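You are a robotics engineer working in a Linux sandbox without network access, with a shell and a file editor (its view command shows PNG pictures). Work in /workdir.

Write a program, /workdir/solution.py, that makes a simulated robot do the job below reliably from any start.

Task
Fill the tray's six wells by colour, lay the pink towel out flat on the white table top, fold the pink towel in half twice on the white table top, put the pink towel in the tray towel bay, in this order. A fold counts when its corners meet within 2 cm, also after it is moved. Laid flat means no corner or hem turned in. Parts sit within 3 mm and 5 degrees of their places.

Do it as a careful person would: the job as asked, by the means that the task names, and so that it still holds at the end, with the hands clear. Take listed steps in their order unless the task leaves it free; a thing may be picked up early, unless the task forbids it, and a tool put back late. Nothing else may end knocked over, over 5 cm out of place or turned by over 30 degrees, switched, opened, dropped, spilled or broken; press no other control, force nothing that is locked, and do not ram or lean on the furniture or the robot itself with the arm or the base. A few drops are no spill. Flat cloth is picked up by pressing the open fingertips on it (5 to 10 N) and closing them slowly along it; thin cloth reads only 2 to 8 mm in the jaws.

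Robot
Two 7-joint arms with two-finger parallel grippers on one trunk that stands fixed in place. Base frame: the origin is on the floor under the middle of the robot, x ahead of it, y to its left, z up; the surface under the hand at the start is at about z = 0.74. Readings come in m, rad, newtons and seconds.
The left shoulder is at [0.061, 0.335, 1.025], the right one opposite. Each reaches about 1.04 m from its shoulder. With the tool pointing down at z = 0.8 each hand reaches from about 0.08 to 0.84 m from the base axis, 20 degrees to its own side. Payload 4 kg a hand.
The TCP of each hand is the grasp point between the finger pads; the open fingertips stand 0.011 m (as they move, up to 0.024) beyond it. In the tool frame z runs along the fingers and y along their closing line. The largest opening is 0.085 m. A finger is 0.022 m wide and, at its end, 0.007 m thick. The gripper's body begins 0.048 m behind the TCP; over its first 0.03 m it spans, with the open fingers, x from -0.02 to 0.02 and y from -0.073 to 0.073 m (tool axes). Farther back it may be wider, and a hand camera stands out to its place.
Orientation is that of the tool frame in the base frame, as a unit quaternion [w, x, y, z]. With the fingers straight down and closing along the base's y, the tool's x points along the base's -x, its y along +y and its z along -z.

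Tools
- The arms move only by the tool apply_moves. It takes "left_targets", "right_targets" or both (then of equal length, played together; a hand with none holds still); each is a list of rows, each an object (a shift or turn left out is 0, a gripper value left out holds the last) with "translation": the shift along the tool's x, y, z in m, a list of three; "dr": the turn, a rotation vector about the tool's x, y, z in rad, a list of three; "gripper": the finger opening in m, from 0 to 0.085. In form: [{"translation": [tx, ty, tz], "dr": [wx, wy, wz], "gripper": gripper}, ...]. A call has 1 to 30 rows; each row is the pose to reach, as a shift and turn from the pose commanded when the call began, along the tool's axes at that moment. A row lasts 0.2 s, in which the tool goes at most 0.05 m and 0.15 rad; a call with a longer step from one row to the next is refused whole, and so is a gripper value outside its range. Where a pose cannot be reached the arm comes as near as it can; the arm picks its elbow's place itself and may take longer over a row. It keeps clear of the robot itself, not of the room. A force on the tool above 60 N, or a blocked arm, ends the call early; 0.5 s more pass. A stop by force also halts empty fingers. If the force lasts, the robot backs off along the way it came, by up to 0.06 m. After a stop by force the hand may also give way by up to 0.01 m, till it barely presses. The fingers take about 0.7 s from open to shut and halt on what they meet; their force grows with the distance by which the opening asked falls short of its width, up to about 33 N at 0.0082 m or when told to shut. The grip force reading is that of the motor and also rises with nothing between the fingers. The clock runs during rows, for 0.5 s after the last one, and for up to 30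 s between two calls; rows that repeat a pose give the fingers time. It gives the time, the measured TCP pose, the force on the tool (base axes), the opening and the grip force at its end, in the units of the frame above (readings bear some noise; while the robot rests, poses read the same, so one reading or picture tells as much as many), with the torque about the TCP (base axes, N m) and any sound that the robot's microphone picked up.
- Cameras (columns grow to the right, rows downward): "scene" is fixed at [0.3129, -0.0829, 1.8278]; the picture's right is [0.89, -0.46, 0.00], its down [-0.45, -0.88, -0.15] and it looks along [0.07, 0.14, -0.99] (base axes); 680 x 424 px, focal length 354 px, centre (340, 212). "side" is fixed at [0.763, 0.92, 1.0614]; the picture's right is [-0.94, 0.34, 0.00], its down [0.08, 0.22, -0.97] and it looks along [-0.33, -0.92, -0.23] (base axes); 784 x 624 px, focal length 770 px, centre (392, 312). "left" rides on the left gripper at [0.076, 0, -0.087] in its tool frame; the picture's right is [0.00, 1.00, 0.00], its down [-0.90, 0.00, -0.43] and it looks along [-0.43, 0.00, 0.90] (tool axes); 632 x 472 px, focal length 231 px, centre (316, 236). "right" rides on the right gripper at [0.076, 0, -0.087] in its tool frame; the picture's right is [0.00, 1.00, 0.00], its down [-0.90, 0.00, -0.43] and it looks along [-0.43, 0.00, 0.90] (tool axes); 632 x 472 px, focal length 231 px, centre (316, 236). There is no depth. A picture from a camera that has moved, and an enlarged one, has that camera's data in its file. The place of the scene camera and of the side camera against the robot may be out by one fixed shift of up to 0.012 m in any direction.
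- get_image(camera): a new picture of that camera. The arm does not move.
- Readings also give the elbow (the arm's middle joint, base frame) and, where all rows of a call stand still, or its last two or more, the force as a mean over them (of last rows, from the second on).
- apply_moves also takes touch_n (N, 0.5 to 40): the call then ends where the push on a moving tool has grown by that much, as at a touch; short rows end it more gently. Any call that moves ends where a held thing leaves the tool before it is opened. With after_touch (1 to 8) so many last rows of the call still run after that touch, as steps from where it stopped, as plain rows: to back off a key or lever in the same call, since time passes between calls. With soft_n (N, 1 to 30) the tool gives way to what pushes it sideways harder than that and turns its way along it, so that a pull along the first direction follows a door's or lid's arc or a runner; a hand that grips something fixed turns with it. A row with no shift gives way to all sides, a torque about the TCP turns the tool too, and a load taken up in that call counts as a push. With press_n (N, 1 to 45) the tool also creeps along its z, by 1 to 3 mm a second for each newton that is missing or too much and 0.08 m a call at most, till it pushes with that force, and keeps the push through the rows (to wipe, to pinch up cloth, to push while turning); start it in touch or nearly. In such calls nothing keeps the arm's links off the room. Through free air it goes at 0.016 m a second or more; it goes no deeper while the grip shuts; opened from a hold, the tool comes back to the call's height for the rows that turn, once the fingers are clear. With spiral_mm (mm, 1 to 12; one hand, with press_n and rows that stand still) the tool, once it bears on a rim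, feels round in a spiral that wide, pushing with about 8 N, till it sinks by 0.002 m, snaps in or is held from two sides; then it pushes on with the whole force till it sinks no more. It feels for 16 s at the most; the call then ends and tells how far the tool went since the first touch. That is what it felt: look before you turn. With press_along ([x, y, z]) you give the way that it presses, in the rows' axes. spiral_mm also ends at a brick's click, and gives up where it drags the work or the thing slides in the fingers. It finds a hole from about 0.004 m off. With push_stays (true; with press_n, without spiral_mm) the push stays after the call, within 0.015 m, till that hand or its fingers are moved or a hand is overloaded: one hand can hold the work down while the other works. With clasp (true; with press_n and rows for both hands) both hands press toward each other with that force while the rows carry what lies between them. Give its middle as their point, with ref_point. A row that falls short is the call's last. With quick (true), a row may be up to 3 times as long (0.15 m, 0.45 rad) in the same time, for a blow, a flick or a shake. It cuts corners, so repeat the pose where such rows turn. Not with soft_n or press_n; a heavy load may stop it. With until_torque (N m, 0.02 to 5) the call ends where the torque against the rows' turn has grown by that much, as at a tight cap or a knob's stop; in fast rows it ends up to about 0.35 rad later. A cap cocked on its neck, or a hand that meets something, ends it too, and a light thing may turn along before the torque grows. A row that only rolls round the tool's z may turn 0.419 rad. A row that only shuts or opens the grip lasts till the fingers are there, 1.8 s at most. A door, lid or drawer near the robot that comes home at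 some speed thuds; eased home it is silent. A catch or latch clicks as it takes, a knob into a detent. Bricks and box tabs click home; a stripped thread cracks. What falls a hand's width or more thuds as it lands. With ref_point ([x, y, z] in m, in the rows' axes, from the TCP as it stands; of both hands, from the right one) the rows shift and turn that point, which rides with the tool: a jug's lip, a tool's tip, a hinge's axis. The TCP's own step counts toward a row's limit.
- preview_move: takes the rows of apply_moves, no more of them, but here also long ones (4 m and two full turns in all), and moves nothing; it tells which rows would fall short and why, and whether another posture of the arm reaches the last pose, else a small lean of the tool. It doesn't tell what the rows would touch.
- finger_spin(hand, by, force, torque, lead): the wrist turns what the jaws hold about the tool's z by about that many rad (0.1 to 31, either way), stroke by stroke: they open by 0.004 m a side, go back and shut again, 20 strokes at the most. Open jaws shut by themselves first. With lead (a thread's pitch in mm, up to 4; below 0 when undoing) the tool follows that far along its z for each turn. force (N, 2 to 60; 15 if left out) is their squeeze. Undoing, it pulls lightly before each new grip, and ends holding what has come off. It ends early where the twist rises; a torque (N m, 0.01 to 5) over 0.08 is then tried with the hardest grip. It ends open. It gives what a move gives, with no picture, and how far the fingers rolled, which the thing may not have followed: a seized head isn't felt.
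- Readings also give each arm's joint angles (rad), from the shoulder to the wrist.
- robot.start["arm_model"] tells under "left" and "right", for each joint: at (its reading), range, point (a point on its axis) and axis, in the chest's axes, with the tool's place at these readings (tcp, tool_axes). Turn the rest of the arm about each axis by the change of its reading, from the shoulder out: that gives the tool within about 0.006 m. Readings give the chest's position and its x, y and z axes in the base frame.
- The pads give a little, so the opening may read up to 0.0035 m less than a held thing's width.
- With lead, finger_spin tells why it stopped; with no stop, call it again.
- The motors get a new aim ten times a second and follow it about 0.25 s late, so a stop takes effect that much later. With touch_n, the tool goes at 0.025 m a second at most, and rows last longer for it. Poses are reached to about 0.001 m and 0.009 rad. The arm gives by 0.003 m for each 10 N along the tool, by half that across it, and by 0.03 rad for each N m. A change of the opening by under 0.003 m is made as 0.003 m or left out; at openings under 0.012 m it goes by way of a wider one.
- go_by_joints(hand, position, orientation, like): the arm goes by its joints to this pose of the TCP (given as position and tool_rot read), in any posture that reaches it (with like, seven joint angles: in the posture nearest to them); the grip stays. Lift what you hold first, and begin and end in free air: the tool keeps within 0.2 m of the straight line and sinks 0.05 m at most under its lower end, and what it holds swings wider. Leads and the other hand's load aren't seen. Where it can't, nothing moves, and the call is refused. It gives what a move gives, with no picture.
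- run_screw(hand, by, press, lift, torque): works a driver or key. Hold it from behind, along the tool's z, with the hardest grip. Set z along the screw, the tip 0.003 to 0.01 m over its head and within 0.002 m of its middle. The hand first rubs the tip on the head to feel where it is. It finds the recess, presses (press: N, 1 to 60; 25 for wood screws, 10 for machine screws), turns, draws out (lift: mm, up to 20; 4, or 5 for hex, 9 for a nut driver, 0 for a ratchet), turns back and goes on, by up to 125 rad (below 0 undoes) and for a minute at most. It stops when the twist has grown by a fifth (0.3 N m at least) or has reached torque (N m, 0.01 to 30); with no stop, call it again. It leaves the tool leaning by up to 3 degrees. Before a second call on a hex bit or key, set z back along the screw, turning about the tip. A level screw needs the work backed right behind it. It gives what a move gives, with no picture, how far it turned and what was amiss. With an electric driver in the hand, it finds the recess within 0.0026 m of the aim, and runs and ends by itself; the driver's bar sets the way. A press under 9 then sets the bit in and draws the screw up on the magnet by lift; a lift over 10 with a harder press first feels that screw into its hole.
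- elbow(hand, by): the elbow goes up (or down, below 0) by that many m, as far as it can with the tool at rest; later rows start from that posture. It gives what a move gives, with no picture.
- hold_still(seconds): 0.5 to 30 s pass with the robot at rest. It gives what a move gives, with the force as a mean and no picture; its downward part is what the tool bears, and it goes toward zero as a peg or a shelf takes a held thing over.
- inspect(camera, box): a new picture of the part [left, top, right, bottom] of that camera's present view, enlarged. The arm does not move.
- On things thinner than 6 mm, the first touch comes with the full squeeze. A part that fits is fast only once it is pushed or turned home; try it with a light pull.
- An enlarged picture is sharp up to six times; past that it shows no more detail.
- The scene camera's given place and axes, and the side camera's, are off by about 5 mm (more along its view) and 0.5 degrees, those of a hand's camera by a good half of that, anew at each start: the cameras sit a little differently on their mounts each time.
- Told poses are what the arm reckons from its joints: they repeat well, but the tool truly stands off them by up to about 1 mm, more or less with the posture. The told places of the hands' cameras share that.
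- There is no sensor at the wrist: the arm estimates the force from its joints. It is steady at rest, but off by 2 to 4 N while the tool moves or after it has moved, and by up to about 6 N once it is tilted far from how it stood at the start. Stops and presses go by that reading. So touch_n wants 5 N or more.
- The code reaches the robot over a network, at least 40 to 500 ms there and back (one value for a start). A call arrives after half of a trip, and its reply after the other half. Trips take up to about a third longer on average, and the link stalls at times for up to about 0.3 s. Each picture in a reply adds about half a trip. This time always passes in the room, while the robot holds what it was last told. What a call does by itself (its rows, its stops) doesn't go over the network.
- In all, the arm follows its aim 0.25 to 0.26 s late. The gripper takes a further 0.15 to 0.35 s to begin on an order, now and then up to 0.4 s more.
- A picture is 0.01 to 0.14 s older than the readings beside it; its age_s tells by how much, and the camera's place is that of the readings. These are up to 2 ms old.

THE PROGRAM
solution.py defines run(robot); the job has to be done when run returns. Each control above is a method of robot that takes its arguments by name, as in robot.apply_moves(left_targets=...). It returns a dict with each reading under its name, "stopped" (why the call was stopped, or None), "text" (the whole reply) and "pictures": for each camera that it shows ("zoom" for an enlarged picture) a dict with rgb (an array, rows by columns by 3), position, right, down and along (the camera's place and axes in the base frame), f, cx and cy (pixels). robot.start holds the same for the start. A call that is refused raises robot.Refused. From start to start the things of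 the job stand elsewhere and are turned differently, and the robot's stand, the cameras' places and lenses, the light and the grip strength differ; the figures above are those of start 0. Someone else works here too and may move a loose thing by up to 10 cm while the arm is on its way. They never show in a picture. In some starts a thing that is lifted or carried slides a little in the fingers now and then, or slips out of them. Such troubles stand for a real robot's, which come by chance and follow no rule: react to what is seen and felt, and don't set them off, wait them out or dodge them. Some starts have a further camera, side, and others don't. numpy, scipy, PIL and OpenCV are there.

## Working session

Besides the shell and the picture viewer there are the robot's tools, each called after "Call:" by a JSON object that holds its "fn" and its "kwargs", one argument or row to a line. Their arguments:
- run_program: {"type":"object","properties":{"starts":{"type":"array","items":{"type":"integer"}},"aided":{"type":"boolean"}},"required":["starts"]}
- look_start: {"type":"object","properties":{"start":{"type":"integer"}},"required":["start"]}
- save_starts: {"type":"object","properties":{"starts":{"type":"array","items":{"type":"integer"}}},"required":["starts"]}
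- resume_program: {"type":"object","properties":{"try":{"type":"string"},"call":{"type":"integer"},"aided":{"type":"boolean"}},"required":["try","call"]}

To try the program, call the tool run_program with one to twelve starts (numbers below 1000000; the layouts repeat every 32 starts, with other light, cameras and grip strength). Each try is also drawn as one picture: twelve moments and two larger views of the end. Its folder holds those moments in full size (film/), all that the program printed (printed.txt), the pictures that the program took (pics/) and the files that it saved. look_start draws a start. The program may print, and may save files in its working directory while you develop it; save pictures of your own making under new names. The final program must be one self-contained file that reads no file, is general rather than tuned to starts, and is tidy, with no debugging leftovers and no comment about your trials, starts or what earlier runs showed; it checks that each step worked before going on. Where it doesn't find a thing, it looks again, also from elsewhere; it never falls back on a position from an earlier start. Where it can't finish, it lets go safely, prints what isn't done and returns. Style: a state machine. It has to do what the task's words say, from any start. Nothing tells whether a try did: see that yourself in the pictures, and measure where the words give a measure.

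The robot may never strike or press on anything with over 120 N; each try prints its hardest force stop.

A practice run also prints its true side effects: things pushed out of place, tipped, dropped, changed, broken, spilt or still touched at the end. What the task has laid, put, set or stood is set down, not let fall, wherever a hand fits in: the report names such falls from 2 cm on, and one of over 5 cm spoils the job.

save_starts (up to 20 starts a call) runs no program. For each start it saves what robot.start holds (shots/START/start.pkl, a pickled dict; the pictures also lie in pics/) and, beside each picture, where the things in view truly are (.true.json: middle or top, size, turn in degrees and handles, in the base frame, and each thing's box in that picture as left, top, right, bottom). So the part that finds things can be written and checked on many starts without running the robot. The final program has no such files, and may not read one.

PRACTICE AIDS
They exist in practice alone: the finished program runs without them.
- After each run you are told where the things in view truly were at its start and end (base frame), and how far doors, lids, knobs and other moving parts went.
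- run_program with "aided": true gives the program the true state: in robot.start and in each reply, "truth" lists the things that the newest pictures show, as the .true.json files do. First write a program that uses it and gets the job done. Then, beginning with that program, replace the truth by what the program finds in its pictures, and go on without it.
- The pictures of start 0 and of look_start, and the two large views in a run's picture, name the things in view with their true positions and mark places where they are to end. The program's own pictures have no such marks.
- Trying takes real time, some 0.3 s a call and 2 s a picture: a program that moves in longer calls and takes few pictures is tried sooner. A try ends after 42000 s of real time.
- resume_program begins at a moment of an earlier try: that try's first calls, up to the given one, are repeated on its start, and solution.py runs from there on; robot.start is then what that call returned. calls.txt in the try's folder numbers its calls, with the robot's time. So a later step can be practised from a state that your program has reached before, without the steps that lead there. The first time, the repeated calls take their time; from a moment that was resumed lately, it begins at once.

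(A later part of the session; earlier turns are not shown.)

View /workdir/dev/m1.png

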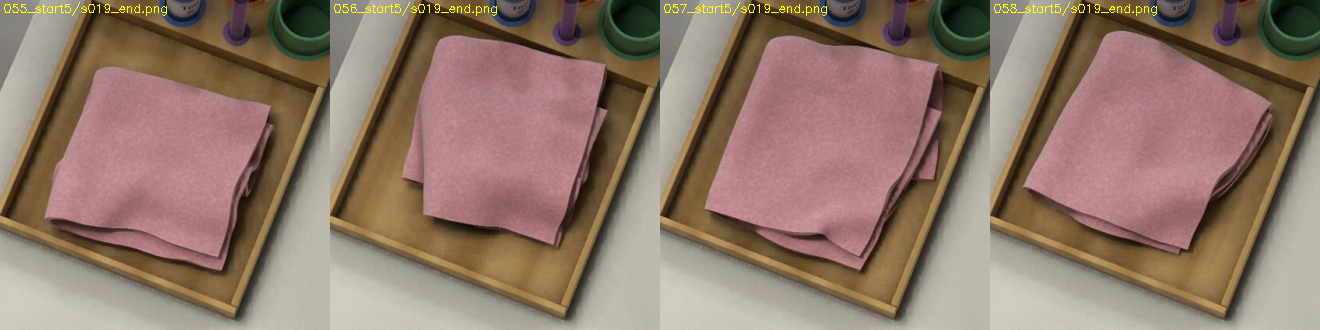

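```bash
cd /workdir/dev; cat src/00_head.py src/10_motion.py src/20_vision.py
```

```text
"""Fill the tray's wells by colour, lay the towel flat, fold it twice and put it in the bay.

The job is a state machine (see Job.STATES). Every place that a hand goes to is
measured in pictures of the present start; only the shapes and colours of the
things and the robot's own build are known beforehand. Units: m, rad, N, s.
"""
import functools
import itertools
import math
from dataclasses import dataclass

import cv2
import numpy as np
from scipy.optimize import least_squares
from scipy.spatial.transform import Rotation

HANDS = ("left", "right")
UP = np.array([0.0, 0.0, 1.0])
TABLE_Z = 0.74


class Setback(Exception):
    """A step did not work; the state machine decides how to go on."""


def unit(v):
    v = np.asarray(v, float)
    return v / np.maximum(np.linalg.norm(v, axis=-1, keepdims=True), 1e-12)


def norm(v):
    return np.linalg.norm(v, axis=-1)


def at_height(xy, z):
    xy = np.asarray(xy, float)[..., :2]
    return np.concatenate([xy, np.broadcast_to(z, xy.shape[:-1])[..., None]], -1)


def heading(angle):
    return np.stack([np.cos(angle), np.sin(angle)], -1)


def angle_of(v):
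    return math.atan2(v[1], v[0])


def left_of(v):
    """The level vector a quarter turn anticlockwise from v."""
    return np.stack([-v[..., 1], v[..., 0]], -1)


def nearest_turn(angle, to, period=2 * math.pi):
    """The angle, changed by whole periods to lie nearest to another."""
    return to + (angle - to + period / 2) % period - period / 2


def turn_about(rotvec):
    return Rotation.from_rotvec(rotvec).as_matrix()


# ------------------------------------------------------------------ the arms

TOOL_DOWN = np.diag([-1.0, 1.0, -1.0])
FULL_OPEN = 0.085
ROW_TIME = 0.2
MAX_ROWS = 30
WRIST_TO_TCP = 0.309
WRIST_RANGE = (0.262, 0.718)      # distance of the wrist from the shoulder
YAW_RANGE = math.radians(135)     # to either side of the last joint's middle


def tip_length(opening):
    """How far the fingertips stand beyond the TCP; they swing on links."""
    return math.sqrt(0.057 ** 2 - (opening / 2 - 0.006) ** 2) - 0.0327


def hand_boxes(opening):
    """The hand as boxes in the tool frame: an array of (low corner, high corner)."""
    gap, tip = opening / 2, tip_length(opening)
    finger = [((-0.011, gap, tip - 0.010), (0.011, gap + 0.008, tip)),
              ((-0.011, gap, tip - 0.036), (0.011, gap + 0.015, tip - 0.010)),
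              ((-0.020, gap, -0.05), (0.020, min(gap + 0.042, 0.074), tip - 0.036))]
    mirrored = [((a[0], -b[1], a[2]), (b[0], -a[1], b[2])) for a, b in finger]
    rest = [((-0.022, -0.074, -0.085), (0.022, 0.074, -0.048)),
            ((-0.047, -0.047, -0.300), (0.047, 0.047, -0.075)),
            ((-0.072, -0.018, -0.115), (-0.030, 0.018, -0.072)),
            ((0.040, -0.020, -0.125), (0.105, 0.020, -0.072))]
    return np.array(finger + mirrored + rest)


class Pose:
    """A place of the TCP. The tool points down, turned by yaw about the vertical
    (not wrapped), then leant so that the fingers point along the level vector lean."""

    def __init__(self, xyz, yaw, lean=(0.0, 0.0), grip=None):
        self.xyz = np.array(xyz, float)
        self.yaw = float(yaw)
        self.lean = np.array(lean, float)
        self.grip = grip

    @classmethod
    def of(cls, xyz, rot, near_yaw):
        z = rot[:, 2]
        lean = unit(z[:2]) * math.atan2(norm(z[:2]), -z[2])
        level = turn_about([lean[1], -lean[0], 0.0]).T @ rot @ TOOL_DOWN
        return cls(xyz, nearest_turn(angle_of(level[:, 0]), near_yaw), lean)

    def rot(self):
        return turn_about([self.lean[1], -self.lean[0], 0.0]) @ turn_about(UP * self.yaw) @ TOOL_DOWN

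    def but(self, xyz=None, z=None, by=0.0, yaw=None, lean=None, grip=None):
        xyz = self.xyz if xyz is None else xyz
        return Pose((xyz if z is None else at_height(xyz, z)) + np.asarray(by),
                    self.yaw if yaw is None else yaw, self.lean if lean is None else lean, grip)

    def towards(self, other, share):
        return Pose(self.xyz + share * (other.xyz - self.xyz), self.yaw + share * (other.yaw - self.yaw),
                    self.lean + share * (other.lean - self.lean), other.grip)

    def turn_to(self, other):
        return math.hypot(other.yaw - self.yaw, norm(other.lean - self.lean))

    def clearance(self, opening, points):
        """The distance of each point from the hand."""
        local = ((points - self.xyz) @ self.rot)[:, None]
        boxes = hand_boxes(opening)
        return norm(np.maximum(np.maximum(boxes[:, 0] - local, local - boxes[:, 1]), 0)).min(1)


class Arms:
    """Moves the hands along paths of poses and keeps their latest readings."""

    def __init__(self, robot):
        self.robot = robot
        self.reading = robot.start
        chest = np.array(robot.start["chest position"])
        self.shoulder = {h: chest + robot.start["arm_model"][h]["point"][1] for h in HANDS}
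        self.opening = {h: FULL_OPEN for h in HANDS}
        self.aim = {}
        for h in HANDS:
            self.forget_aim(h)

    def pose(self, hand):
        """The measured pose."""
        w, x, y, z = self.reading[hand + "_tool_rot"]
        near = self.aim[hand].yaw if hand in self.aim else self.yaw_by_joints(hand)
        return Pose.of(self.reading[hand + "_position"], Rotation.from_quat([x, y, z, w]).as_matrix(), near)

    def yaw_by_joints(self, hand):
        roll = self.reading[hand + "_joint angles"][6] * (-1 if hand == "left" else 1)
        return self.middle_yaw(hand, self.reading[hand + "_position"]) + roll

    def forget_aim(self, hand):
        self.aim.pop(hand, None)
        self.aim[hand] = self.pose(hand)

    def width(self, hand):
        return self.reading[hand + "_grip_width"]

    def middle_yaw(self, hand, xy):
        """The yaw at which the last joint is in the middle of its range."""
        return angle_of(np.asarray(xy)[:2] - self.shoulder[hand][:2]) - math.pi

    def reaches(self, hand, pose):
        wrist = pose.xyz - WRIST_TO_TCP * pose.rot[:, 2]
        return (WRIST_RANGE[0] <= norm(wrist - self.shoulder[hand]) <= WRIST_RANGE[1]
                and abs(pose.yaw - self.middle_yaw(hand, wrist)) <= YAW_RANGE)

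    def leant_into_reach(self, hand, pose):
        """The pose, leant as little as it takes for the arm to get there."""
        outward = unit((pose.xyz - self.shoulder[hand])[:2])
        for lean in sorted(np.arange(-0.5, 1.1, 0.04), key=abs):
            leant = pose.but(lean=pose.lean + lean * outward, grip=pose.grip)
            if self.reaches(hand, leant):
                return leant
        return pose

    def move(self, paths, speed=0.24, rest=0, **options):
        """Goes through the poses given for each hand, all hands in step. Returns why
        it was stopped, or None; a pose that is not reached counts as a stop."""
        tracks = self._tracks({h: p if isinstance(p, list) else [p] for h, p in paths.items()}, speed, rest)
        count = len(next(iter(tracks.values())))
        start = 0
        while start < count:
            end = start + 1
            while end < min(count, start + MAX_ROWS) and all(
                    self.aim[h].turn_to(t[end]) < 2.9 for h, t in tracks.items()):
                end += 1
            stopped = self._play({h: t[start:end] for h, t in tracks.items()}, options)
            if stopped:
                return stopped
            start = end
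        return None

    def _tracks(self, paths, speed, rest):
        tracks = {h: [] for h in paths}
        last = {h: self.aim[h] for h in paths}
        for goals in zip(*paths.values()):
            goals = dict(zip(paths, goals))
            rows = max(max(norm(g.xyz - last[h].xyz) / (speed * ROW_TIME), last[h].turn_to(g) / 0.14)
                       for h, g in goals.items())
            rows = max(1, math.ceil(rows))
            for h, goal in goals.items():
                tracks[h] += [last[h].towards(goal, (i + 1) / rows) for i in range(rows)]
            last = goals
        return {h: t + t[-1:] * rest for h, t in tracks.items()}

    def _play(self, tracks, options):
        targets = {}
        for h, track in tracks.items():
            aim = self.aim[h]
            rows = targets[h + "_targets"] = []
            for pose in track:
                rows.append({"translation": (aim.rot.T @ (pose.xyz - aim.xyz)).tolist(),
                             "dr": Rotation.from_matrix(aim.rot.T @ pose.rot).as_rotvec().tolist()})
                if pose.grip is not None:
                    rows[-1]["gripper"] = self.opening[h] = float(np.clip(pose.grip, 0, FULL_OPEN))
        self.reading = self.robot.apply_moves(**targets, **options)
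        stopped = self.reading["stopped"]
        if not stopped and "out of reach" in self.reading["text"]:
            stopped = "out of reach"
        for h, track in tracks.items():
            measured = self.pose(h) if stopped else Pose.of(self.pose(h).xyz, self.pose(h).rot, track[-1].yaw)
            settled = not stopped and not options and norm(measured.xyz - track[-1].xyz) < 0.002
            self.aim[h] = track[-1].towards(measured, 0.3 if settled else 1.0)
        return stopped

    def go(self, paths, **options):
        """A move that has to get to its end."""
        stopped = self.move(paths, **options)
        if stopped:
            raise Setback("a move was stopped: " + stopped)

    def grip(self, hand, opening):
        return self.move({hand: self.aim[hand].but(grip=opening)})

    def swing(self, hand, pose):
        """Goes through free air by the joints and ends with the elbow up."""
        side = -1 if hand == "left" else 1
        middle = self.middle_yaw(hand, pose.xyz)
        like = [side * (middle + math.pi), 0.5, 0.0, 1.5, 0.0, 1.1, side * (pose.yaw - middle)]
        x, y, z, w = Rotation.from_matrix(pose.rot).as_quat().tolist()
        try:
            self.reading = self.robot.go_by_joints(hand=hand, position=pose.xyz.tolist(),
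                                                   orientation=[w, x, y, z], like=like)
        except self.robot.Refused as refusal:
            raise Setback(f"the {hand} arm finds no way: {refusal}") from None
        self.forget_aim(hand)


# ------------------------------------------------------------------ the cameras

# Hue (degrees) and saturation of the log colour ratios, after white balance: the range
# of the hue, then the least saturation where a gloss pales it, the usual least and the most.
COLOURS = {"green": (135, 205, 0.12, 0.22, 9.0), "orange": (44, 68, 0.30, 0.74, 9.0),
           "red": (4, 42, 0.30, 0.66, 9.0), "blue": (215, 264, 0.12, 0.30, 9.0),
           "purple": (266, 325, 0.12, 0.21, 9.0), "wood": (60, 88, 0.30, 0.36, 0.88),
           "pink": (-14, 38, 0.14, 0.19, 0.72)}


def colour_terms(rgb, white):
    """Hue, saturation and log brightness of pixels, against the table's white."""
    r, g, b = np.moveaxis(np.log((rgb + 2.0) / (white + 2.0)), -1, 0)
    across, along = r - g, 1.155 * ((r + g) / 2 - b)
    return (np.degrees(np.arctan2(along, across)) + 30) % 360 - 30, np.hypot(across, along), (r + g + b) / 3


def has_colour(terms, colour, pale=False):
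    hue, saturation, brightness = terms
    if colour == "black":
        return (brightness < (-0.7 if pale else -0.9)) & (saturation < (0.42 if pale else 0.36))
    hue_from, hue_to, palest, least, most = COLOURS[colour]
    return (hue > hue_from) & (hue < hue_to) & (saturation > (palest if pale else least)) & (saturation < most)


class View:
    """One picture with its camera. mount is the camera's own small shift and turn."""

    def __init__(self, picture, white, mount=np.zeros(6)):
        self.rgb = cv2.GaussianBlur(picture["rgb"].astype(np.float32), (0, 0), 0.8)
        self.height, self.width = self.rgb.shape[:2]
        self.f = picture["f"]
        self.centre = np.array([picture["cx"], picture["cy"]], float)
        self.told_place = np.array(picture["position"], float)
        self.told_axes = np.array([picture["right"], picture["down"], picture["along"]], float).T
        self.white = white
        self.hidden = np.zeros((self.height, self.width), np.uint8)
        self.remount(mount)

    def remount(self, mount):
        self.place = self.told_place + self.told_axes @ mount[:3]
        self.axes = self.told_axes @ turn_about(mount[3:])

    def project(self, points):
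        local = (points - self.place) @ self.axes
        return self.centre + self.f * local[..., :2] / np.maximum(local[..., 2:], 1e-3)

    def rays(self, pixels):
        return at_height((pixels - self.centre) / self.f, 1.0) @ self.axes.T

    def on_level(self, pixels, z):
        rays = self.rays(pixels)
        return self.place + rays * (z - self.place[2]) / np.minimum(rays[..., 2:], -1e-3)

    def sample(self, image, pixels, outside=0.0):
        """Values of an image of this view at pixels (any shape that ends in 2)."""
        flat = np.clip(pixels.reshape(-1, 2) - 0.5, -9, 9999).astype(np.float32)
        flat = np.pad(flat, ((0, -len(flat) % 512), (0, 0))).reshape(-1, 512, 2)
        values = cv2.remap(image, flat, None, cv2.INTER_LINEAR, borderValue=(outside,) * 4)
        return values.reshape(-1, *image.shape[2:])[:pixels.size // 2].reshape(*pixels.shape[:-1], *image.shape[2:])

    def sees(self, pixels):
        return self.sample(self.hidden, pixels, outside=255) == 0

    def covered_by(self, pieces, margin=0):
        """The pixels that convex pieces in front of the camera take up."""
        covered = np.zeros((self.height, self.width), np.uint8)
        for piece in pieces:
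            hull = cv2.convexHull(np.clip(self.project(piece), -2e4, 2e4).astype(np.int32))
            cv2.fillConvexPoly(covered, hull, 255)
            if margin:
                cv2.polylines(covered, [hull], True, 255, 2 * margin)
        return covered

    def hide(self, pieces, margin=0):
        """Marks what convex pieces take up as not to be used."""
        self.hidden |= self.covered_by(pieces, margin)

    def hide_hand(self, pose, opening):
        for box in hand_boxes(opening)[:-1]:
            corners = np.array(list(itertools.product(*np.maximum(box, [-1, -1, -0.09]).T)))
            points = pose.xyz + corners @ pose.rot.T
            if ((points - self.place) @ self.axes[:, 2]).min() > 0.005:
                self.hide([points], margin=round(self.f * 0.015))

    def terms(self):
        return colour_terms(self.rgb, self.white)

    def mask(self, colour):
        return (has_colour(self.terms, colour) & (self.hidden == 0)).astype(np.float32)

    def balance(self, table_z):
        """Takes the white from the bare table, where enough of it is in view."""
        pixels = np.stack(np.meshgrid(np.arange(4, self.width, 8), np.arange(4, self.height, 8)), -1) + 0.5
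        ground = self.on_level(pixels, table_z)
        rgb = self.sample(self.rgb, pixels)
        bare = self.sees(pixels) & (np.abs(ground[..., 0] - 0.58) < 0.3) & (np.abs(ground[..., 1]) < 0.45)
        if self.white is None:
            pale = bare & (rgb.max(-1) < 1.45 * rgb.min(-1))
            pale = rgb[pale] if pale.sum() > 50 else rgb.reshape(-1, 3)
            redness = np.log((pale[:, 0] + 2) / (pale[:, 1] + 2))
            self.white = np.median(pale[redness < np.percentile(redness, 15) + 0.1], 0)
        _, saturation, brightness = colour_terms(rgb, self.white)
        bare &= (saturation < 0.15) & (brightness > -0.6)
        if bare.mean() > 0.12:
            self.white = np.median(rgb[bare], 0)

    def edges(self, colour, pixels, normals, reach):
        """Looks along the outward normals for the edge at which the colour ends. Returns how
        far from the pixels that is, whether an edge was found, and whether one could be."""
        half = max(2, round(self.f / 200))
        steps = np.arange(-reach - half - 1, reach + half + 2)
        line = pixels[:, None] + steps[:, None] * normals[:, None]
        aside = left_of(normals)[:, None] * half / 4
        rgb = sum(self.sample(self.rgb, line + k * aside) for k in range(-2, 3)) / 5
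        seen = self.sees(line)
        coloured = np.cumsum(has_colour(colour_terms(rgb, self.white), colour, pale=True), 1)
        slope = norm(np.gradient(rgb, axis=1))
        at = np.arange(half + 1, len(steps) - half - 1)
        inside = (coloured[:, at - 1] - coloured[:, at - half - 1]) / half
        outside = (coloured[:, at + half + 1] - coloured[:, at + 1]) / half
        peak = (slope[:, at] >= slope[:, at - 1]) & (slope[:, at] > slope[:, at + 1]) & seen[:, at]
        quality = peak * slope[:, at] / (slope[:, at] + 4) * inside * (1 - 0.6 * outside)
        best = (quality * np.exp(-(steps[at] / reach) ** 2)).argmax(1)
        rows = np.arange(len(pixels))
        before, top, after = (slope[rows, at[best] + k] for k in (-1, 0, 1))
        offset = steps[at[best]] + 0.5 * (after - before) / np.maximum(2 * top - before - after, 1e-6)
        return offset, quality[rows, best] > 0.17, seen[:, len(steps) // 2]


class Eyes:
    """Takes pictures with the hand cameras and the scene camera."""

    def __init__(self, robot, arms):
        self.robot, self.arms = robot, arms
        self.table_z = TABLE_Z
        self.mount = {h: np.zeros(6) for h in (*HANDS, "scene")}
        self.whole = {}

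    def _view(self, camera, picture):
        view = View(picture, self.whole[camera].white if camera in self.whole else None, self.mount[camera])
        if camera in HANDS:
            view.hide_hand(self.arms.pose(camera), self.arms.width(camera))
        return view

    def look(self, camera):
        view = self._view(camera, self.robot.get_image(camera=camera)["pictures"][camera])
        view.balance(self.table_z)
        self.whole[camera] = view
        return view

    def close_up(self, whole, camera, points, margin=12):
        """An enlarged picture of the points, from where the whole view was taken."""
        pixels = whole.project(np.asarray(points).reshape(-1, 3))
        size = np.array([whole.width, whole.height])
        span = size * np.clip(((np.ptp(pixels, axis=0) + 2 * margin) / size).max(), 1 / 5, 1)
        corner = np.clip((pixels.min(0) + pixels.max(0) - span) / 2, 0, size - span)
        box = [int(v) for v in (*corner, *(corner + span))]
        return self._view(camera, self.robot.inspect(camera=camera, box=box)["pictures"]["zoom"])


def resample(outline, count):
    """Evenly spaced places on a closed polygon: the edge each lies on and how far along it."""
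    lengths = norm(np.roll(outline, -1, 0) - outline)
    ends = np.cumsum(lengths)
    at = (np.arange(count) + 0.5) / count * ends[-1]
    edge = np.searchsorted(ends, at)
    return edge, 1 - (ends[edge] - at) / lengths[edge]


def silhouette(view, pieces, covers=(), count=110):
    """Points on the outline of convex pieces, clear of those that only cover them, and the
    outline's normals in the picture."""
    pixels = [view.project(p).astype(np.float32) for p in (*pieces, *covers)]
    hulls = [cv2.convexHull(p, returnPoints=False)[:, 0] for p in pixels]
    points, normals = [], []
    for k, (piece, flat, hull) in enumerate(zip(pieces, pixels, hulls)):
        edge, share = resample(flat[hull], count // len(pieces))
        a, b = hull[edge], np.roll(hull, -1)[edge]
        point = piece[a] + share[:, None] * (piece[b] - piece[a])
        normal = left_of(unit(flat[b] - flat[a]))
        normal *= np.sign(((flat[a] - flat[hull].mean(0)) * normal).sum(1, keepdims=True))
        free = [all(cv2.pointPolygonTest(pixels[j][hulls[j]], tuple(p), True) < -2
                    for j in range(len(pixels)) if j != k) for p in view.project(point).tolist()]
        points.append(point[free])
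        normals.append(normal[free])
    return np.vstack(points), np.vstack(normals)


def fit_outline(view, outline, foot, rot, freedoms, reach):
    """Shifts and turns a rigid thing till its outline lies on the edges of its colours.

    outline(foot, rot) lists (colour, points, normals); each of the freedoms is a shift
    and a turn about the foot, as large as the doubt in it; reach is how far off the
    outline may be at first. Returns the new foot and rot and the share that fits."""
    freedoms = np.asarray(freedoms, float)
    per_metre = view.f / norm(foot - view.place)
    fine = max(0.6, 0.00025 * per_metre)
    amounts = np.zeros(len(freedoms))
    fitting = 0.0
    for scale in (1.0, 1.0, 0.6, 0.35, 0.2, 0.1, 0.0):
        search = max(3, round(scale * reach * per_metre), round(4 * fine))
        twist = amounts @ freedoms
        origin = foot + twist[:3]
        slopes, offsets, visible = [], [], 0
        for colour, points, normals in outline(origin, turn_about(twist[3:]) @ rot):
            if len(points):
                pixels = view.project(points)
                offset, found, seen = view.edges(colour, pixels, normals, search)
                moved = points + 0.01 * (freedoms[:, None, :3] + np.cross(freedoms[:, None, 3:], points - origin))
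                slopes.append((100 * (view.project(moved) - pixels) * normals).sum(-1).T[found])
                offsets.append(offset[found])
                visible += seen.sum()
        if sum(map(len, offsets)) < 8:
            return foot, rot, 0.0
        slopes, offsets = np.vstack(slopes), np.concatenate(offsets)
        step = np.zeros(len(freedoms))
        for width in np.geomspace(max(fine, search / 2), max(fine, search / 6), 4):
            weights = 0.25 / width ** 2 / (1 + ((offsets - slopes @ step) / width) ** 2) ** 2
            step = np.linalg.solve((slopes.T * weights) @ slopes + np.eye(len(step)),
                                   (slopes.T * weights) @ offsets - amounts)
        amounts = amounts + step
        fitting = (np.abs(offsets - slopes @ step) < 2.5 * fine).sum() / max(visible, 20)
    twist = amounts @ freedoms
    return foot + twist[:3], turn_about(twist[3:]) @ rot, fitting


def shifts(directions, doubt):
    return [np.r_[np.asarray(d) * doubt, 0, 0, 0] for d in directions]


def turns(axes, doubt, pivot=np.zeros(3)):
    """Freedoms to turn about a pivot, which is given from the foot."""
    return [np.r_[np.cross(pivot, a), a] * doubt for a in axes]


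LEVEL = np.eye(3)[:2]
```

```bash
cd /workdir/dev; cat src/50_relief.py
```

```text
# ------------------------------------------------------------------ seeing the towel

TOWEL_SIDE = 0.31
LAYER = 0.006           # the towel's thickness
CELL = 0.001
LEVELS = np.arange(0.0, 0.052, 0.002)
HEM_INSET = 0.008       # from a hem to the middle of the jaws
CORNER_INSET = 0.014    # from the other hem of a corner to the middle of the fingers


@dataclass(frozen=True)
class Spot:
    """A place to pinch; the jaws close along inward, which points into the cloth."""
    xy: np.ndarray
    inward: np.ndarray
    at_corner: bool = False
    height: float = LAYER


@dataclass(frozen=True)
class Corner:
    """A corner and its two hems; the second is a quarter turn anticlockwise from the first."""
    xy: np.ndarray
    hems: np.ndarray

    def spot(self, hem):
        along, inward = self.hems[hem], self.hems[1 - hem]
        return Spot(self.xy + CORNER_INSET * along + HEM_INSET * inward, inward, True)


def blurred(image, sigma):
    return cv2.GaussianBlur(np.asarray(image, np.float32), (0, 0), sigma)


def weave(view):
    """The fine pattern of the cloth in a view, with shading taken out and edges toned down."""
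    cloth = cv2.erode(view.mask("pink"), np.ones((3, 3)))
    grey = np.log(view.rgb.sum(-1) + 6)
    detail = (grey - blurred(grey * cloth, 2.5) / (blurred(cloth, 2.5) + 1e-6)) * cloth
    usual = np.median(np.abs(detail[cloth > 0])) if cloth.any() else 1.0
    return np.tanh(detail / (3 * usual + 1e-6)).astype(np.float32)


def fit_line(points):
    """A point on the line through the points, its direction from first to last, and their distances from it."""
    middle = points.mean(0)
    direction = np.linalg.svd(points - middle, full_matrices=False)[2][0]
    direction = direction * np.sign(direction @ (points[-1] - points[0]))
    return middle, direction, np.abs((points - middle) @ left_of(direction))


def crossing(a, along_a, b, along_b):
    return a + along_a * ((b - a) @ left_of(along_b)) / (along_a @ left_of(along_b))


class Relief:
    """The towel from above: the table that it covers and the height of its upper face. The
    height is the one at which the weave looks the same in views from different places."""

    def __init__(self, views, low, high, table_z):
        self.low, self.views, self.table_z = np.asarray(low), views, table_z
        places = grid(low, high, CELL)
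        covered = (plan_map(views, "pink", places, table_z + LAYER / 2) > 0.8).astype(np.uint8)
        covered = largest_patch(cv2.morphologyEx(covered, cv2.MORPH_CLOSE, np.ones((3, 3))))
        if covered.sum() * CELL ** 2 < 0.005:
            raise Setback("the towel is not in sight")
        border = max(cv2.findContours(covered.astype(np.uint8), cv2.RETR_EXTERNAL, cv2.CHAIN_APPROX_NONE)[0], key=len)
        self.covered = cv2.drawContours(np.zeros(covered.shape, np.uint8), [border], 0, 1, -1) > 0
        self.middle = places[self.covered].mean(0)
        self.area = self.covered.sum() * CELL ** 2
        self.height, self.likeness = self._heights(places)
        self.outline = self._smoothed(self.low + CELL * border[:, 0, ::-1])
        self.inward = left_of(unit(np.roll(self.outline, -4, 0) - np.roll(self.outline, 4, 0)))
        self.is_hem = np.all([self.is_single(self.outline + d * self.inward) for d in (0.006, 0.012, 0.018)], 0)
        self.corners = self._corners()

    def _heights(self, places):
        weaves = [weave(view) for view in self.views]
        likeness = []
        for level in LEVELS:
            points = at_height(places, self.table_z + level)
            seen = [view.sample(pattern, view.project(points)) for view, pattern in zip(self.views, weaves)]
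            power = sum(s * s for s in seen)
            agreed = (sum(seen) ** 2 - power) / (len(seen) - 1)
            likeness.append(blurred(agreed, 4) / (blurred(power, 4) + 0.03))
        likeness = np.array(likeness)
        best = np.clip(likeness.argmax(0), 1, len(LEVELS) - 2)
        under, top, over = (np.take_along_axis(likeness, best[None] + k, 0)[0] for k in (-1, 0, 1))
        between = np.clip(0.5 * (over - under) / np.maximum(2 * top - over - under, 1e-6), -1, 1)
        height = LEVELS[best] + between * (LEVELS[1] - LEVELS[0])
        return cv2.medianBlur(height.astype(np.float32), 5), top

    @staticmethod
    def _smoothed(border):
        """The border anticlockwise, with a point every 2 mm."""
        border = sum(np.roll(border, k, 0) for k in range(-2, 3)) / 5
        if (left_of(border) * np.roll(border, -1, 0)).sum() < 0:
            border = border[::-1]
        following = np.roll(border, -1, 0)
        edge, share = resample(border, round(norm(following - border).sum() / 0.002))
        return border[edge] + share[:, None] * (following - border)[edge]

    def value(self, image, xy):
        cells = np.clip(np.round((np.asarray(xy) - self.low) / CELL).astype(int), 0, np.array(image.shape) - 1)
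        return image[cells[..., 0], cells[..., 1]]

    def is_single(self, xy):
        """Whether one layer lies flat on the table there."""
        return self.value(self.covered, xy) & (self.value(self.height, xy) < 1.7 * LAYER)

    def _corners(self):
        """The right angles of the outline that are one layer thick."""
        outline, corners = self.outline, []
        before, after = unit(outline - np.roll(outline, 10, 0)), unit(np.roll(outline, -10, 0) - outline)
        bend = np.arctan2((left_of(before) * after).sum(1), (before * after).sum(1))
        sharpest = np.all([bend >= np.roll(bend, k) for k in range(-8, 9)], 0)
        for i in np.flatnonzero(sharpest & (bend > 1.0)):
            (a, along_a, off_a), (b, along_b, off_b) = (
                fit_line(outline[(i + way * np.arange(2, 15)) % len(outline)]) for way in (1, -1))
            if abs(along_a @ along_b) < 0.25 and max(off_a.max(), off_b.max()) < 0.002:
                first = unit(along_a - left_of(along_b))
                corner = Corner(crossing(a, along_a, b, along_b), np.array([first, left_of(first)]))
                if self.is_single(corner.xy + grid((0.005, 0.005), (0.026, 0.026), 0.004) @ corner.hems).mean() > 0.75:
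                    corners.append(corner)
        return corners

    def hem_spots(self):
        """Places on hems that lie flat, each with the way along the hem that it can be paired:
        1 anticlockwise, -1 clockwise, 0 either."""
        spots = [(corner.spot(hem), 1 - 2 * hem) for corner in self.corners for hem in (0, 1)]
        flat = np.all([np.roll(self.is_hem, k) for k in range(-6, 7)], 0)
        straight = (np.roll(self.inward, 5, 0) * np.roll(self.inward, -5, 0)).sum(1) > 0.97
        spots += [(Spot(self.outline[i] + HEM_INSET * self.inward[i], self.inward[i]), 0)
                  for i in np.flatnonzero(flat & straight)[::4]]
        return [(spot, way) for spot, way in spots if self.value(self.height, spot.xy + 0.022 * spot.inward) < 2.3 * LAYER]

    def hem_pairs(self):
        """Pairs of places that seem to be on one hem, the most promising first."""
        pairs = []
        for (a, way_a), (b, way_b) in itertools.permutations(self.hem_spots(), 2):
            span = norm(b.xy - a.xy)
            if way_a >= 0 >= way_b and 0.10 < span < 0.33:
                inward = left_of(b.xy - a.xy) / span
                skew = math.acos(np.clip(min(a.inward @ inward, b.inward @ inward), -1, 1))
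                if skew < 0.35 + 0.2 * (a.at_corner + b.at_corner):
                    pairs.append((span + 0.09 * (a.at_corner + b.at_corner) - 0.15 * skew, a, b))
        return [(a, b) for _, a, b in sorted(pairs, key=lambda pair: -pair[0])]

    def oblong(self):
        """The outline's four corners, anticlockwise from the far right one, and how far the
        outline bulges out of them and sinks in between them."""
        degrees = cv2.minAreaRect((self.outline * 1000).astype(np.float32))[2]
        turn = nearest_turn(math.radians(degrees), 0.0, math.pi / 2)
        corners = self.outline[(self.outline @ heading(turn + np.radians([-45, 45, 135, 225])).T).argmax(0)]
        inside = ((self.outline[:, None] - corners) * left_of(unit(np.roll(corners, -1, 0) - corners))).sum(-1).min(1)
        return corners, -inside.min(), inside.max()

    def share_above(self, height):
        inner = cv2.erode(self.covered.astype(np.uint8), np.ones((9, 9))) > 0
        return (self.height[inner] > height).mean()

    def lies_flat(self):
        """Whether the towel is one square layer with no corner or hem turned in."""
        corners, bulge, dent = self.oblong()
        sides = norm(np.roll(corners, -1, 0) - corners)
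        at = norm(self.outline - corners[:, None]).argmin(1)
        before, after = (unit(self.outline[(at + k) % len(self.outline)] - corners) for k in (-10, 10))
        note('flat?', sides * 1000, bulge * 1000, dent * 1000, (before * after).sum(1), self.share_above(2 * LAYER), self.is_hem.mean())
        return (np.abs(sides - TOWEL_SIDE).max() < 0.02 and bulge < 0.011 and dent < 0.012
                and (before * after).sum(1).min() > -0.42 and self.share_above(2 * LAYER) < 0.03)


def layer_corners(view, guess, outward, z, reach):
    """The corners of the cloth's layers near a place, the innermost first, each with the share of its
    hems that shows. The hems face the two ways in outward. Seen from above, a hem ends in the
    shadow that it casts on what lies under it."""
    cell, length = 0.0004, 32
    offsets = grid((-reach - length * cell,) * 2, (reach,) * 2, cell)
    pixels = view.project(at_height(guess + offsets @ outward, z))
    cloth = blurred(view.sample(view.mask("pink"), pixels), 1)
    light = blurred(view.sample(np.log(view.rgb.sum(-1) + 6), pixels), 1) + cloth
    seen = cv2.erode(view.sees(pixels).astype(np.uint8), np.ones((9, 9)))
    hems = []
    for axis in (0, 1):
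        drop = np.maximum(-np.gradient(light, axis=axis), 0) * (np.roll(cloth, 2, axis) > 0.5) * seen
        crest = drop >= np.maximum(np.roll(drop, 1, axis), np.roll(drop, -1, axis))
        edge = cv2.dilate((np.clip(drop / 0.02 - 0.6, 0, 1) * crest).astype(np.float32), np.ones((3, 3)))
        shares = []
        for end in range(-12, 13, 2):
            line = cv2.line(np.zeros((25, length + 1), np.float32), (length - 1, 12), (0, 12 + end), 1.0)
            line, anchor = (line, (length, 12)) if axis == 0 else (line.T, (12, length))
            shares.append(cv2.filter2D(edge, -1, line / line.sum(), anchor=anchor, borderType=cv2.BORDER_CONSTANT))
        hems.append(np.max(shares, 0))
    score, corners = np.minimum(*hems), []
    ranking = blurred(score, 1.2)
    while score.max() > 0.4 and len(corners) < 6:
        best = np.unravel_index((ranking * (score > 0.4)).argmax(), score.shape)
        near = norm(offsets - offsets[best]) < 0.004
        corners.append((offsets[best], float(score[near].max())))
        score = np.where(near, 0, score)
    return [(guess + offset @ outward, share) for offset, share in sorted(corners, key=lambda c: c[0].sum())]
```

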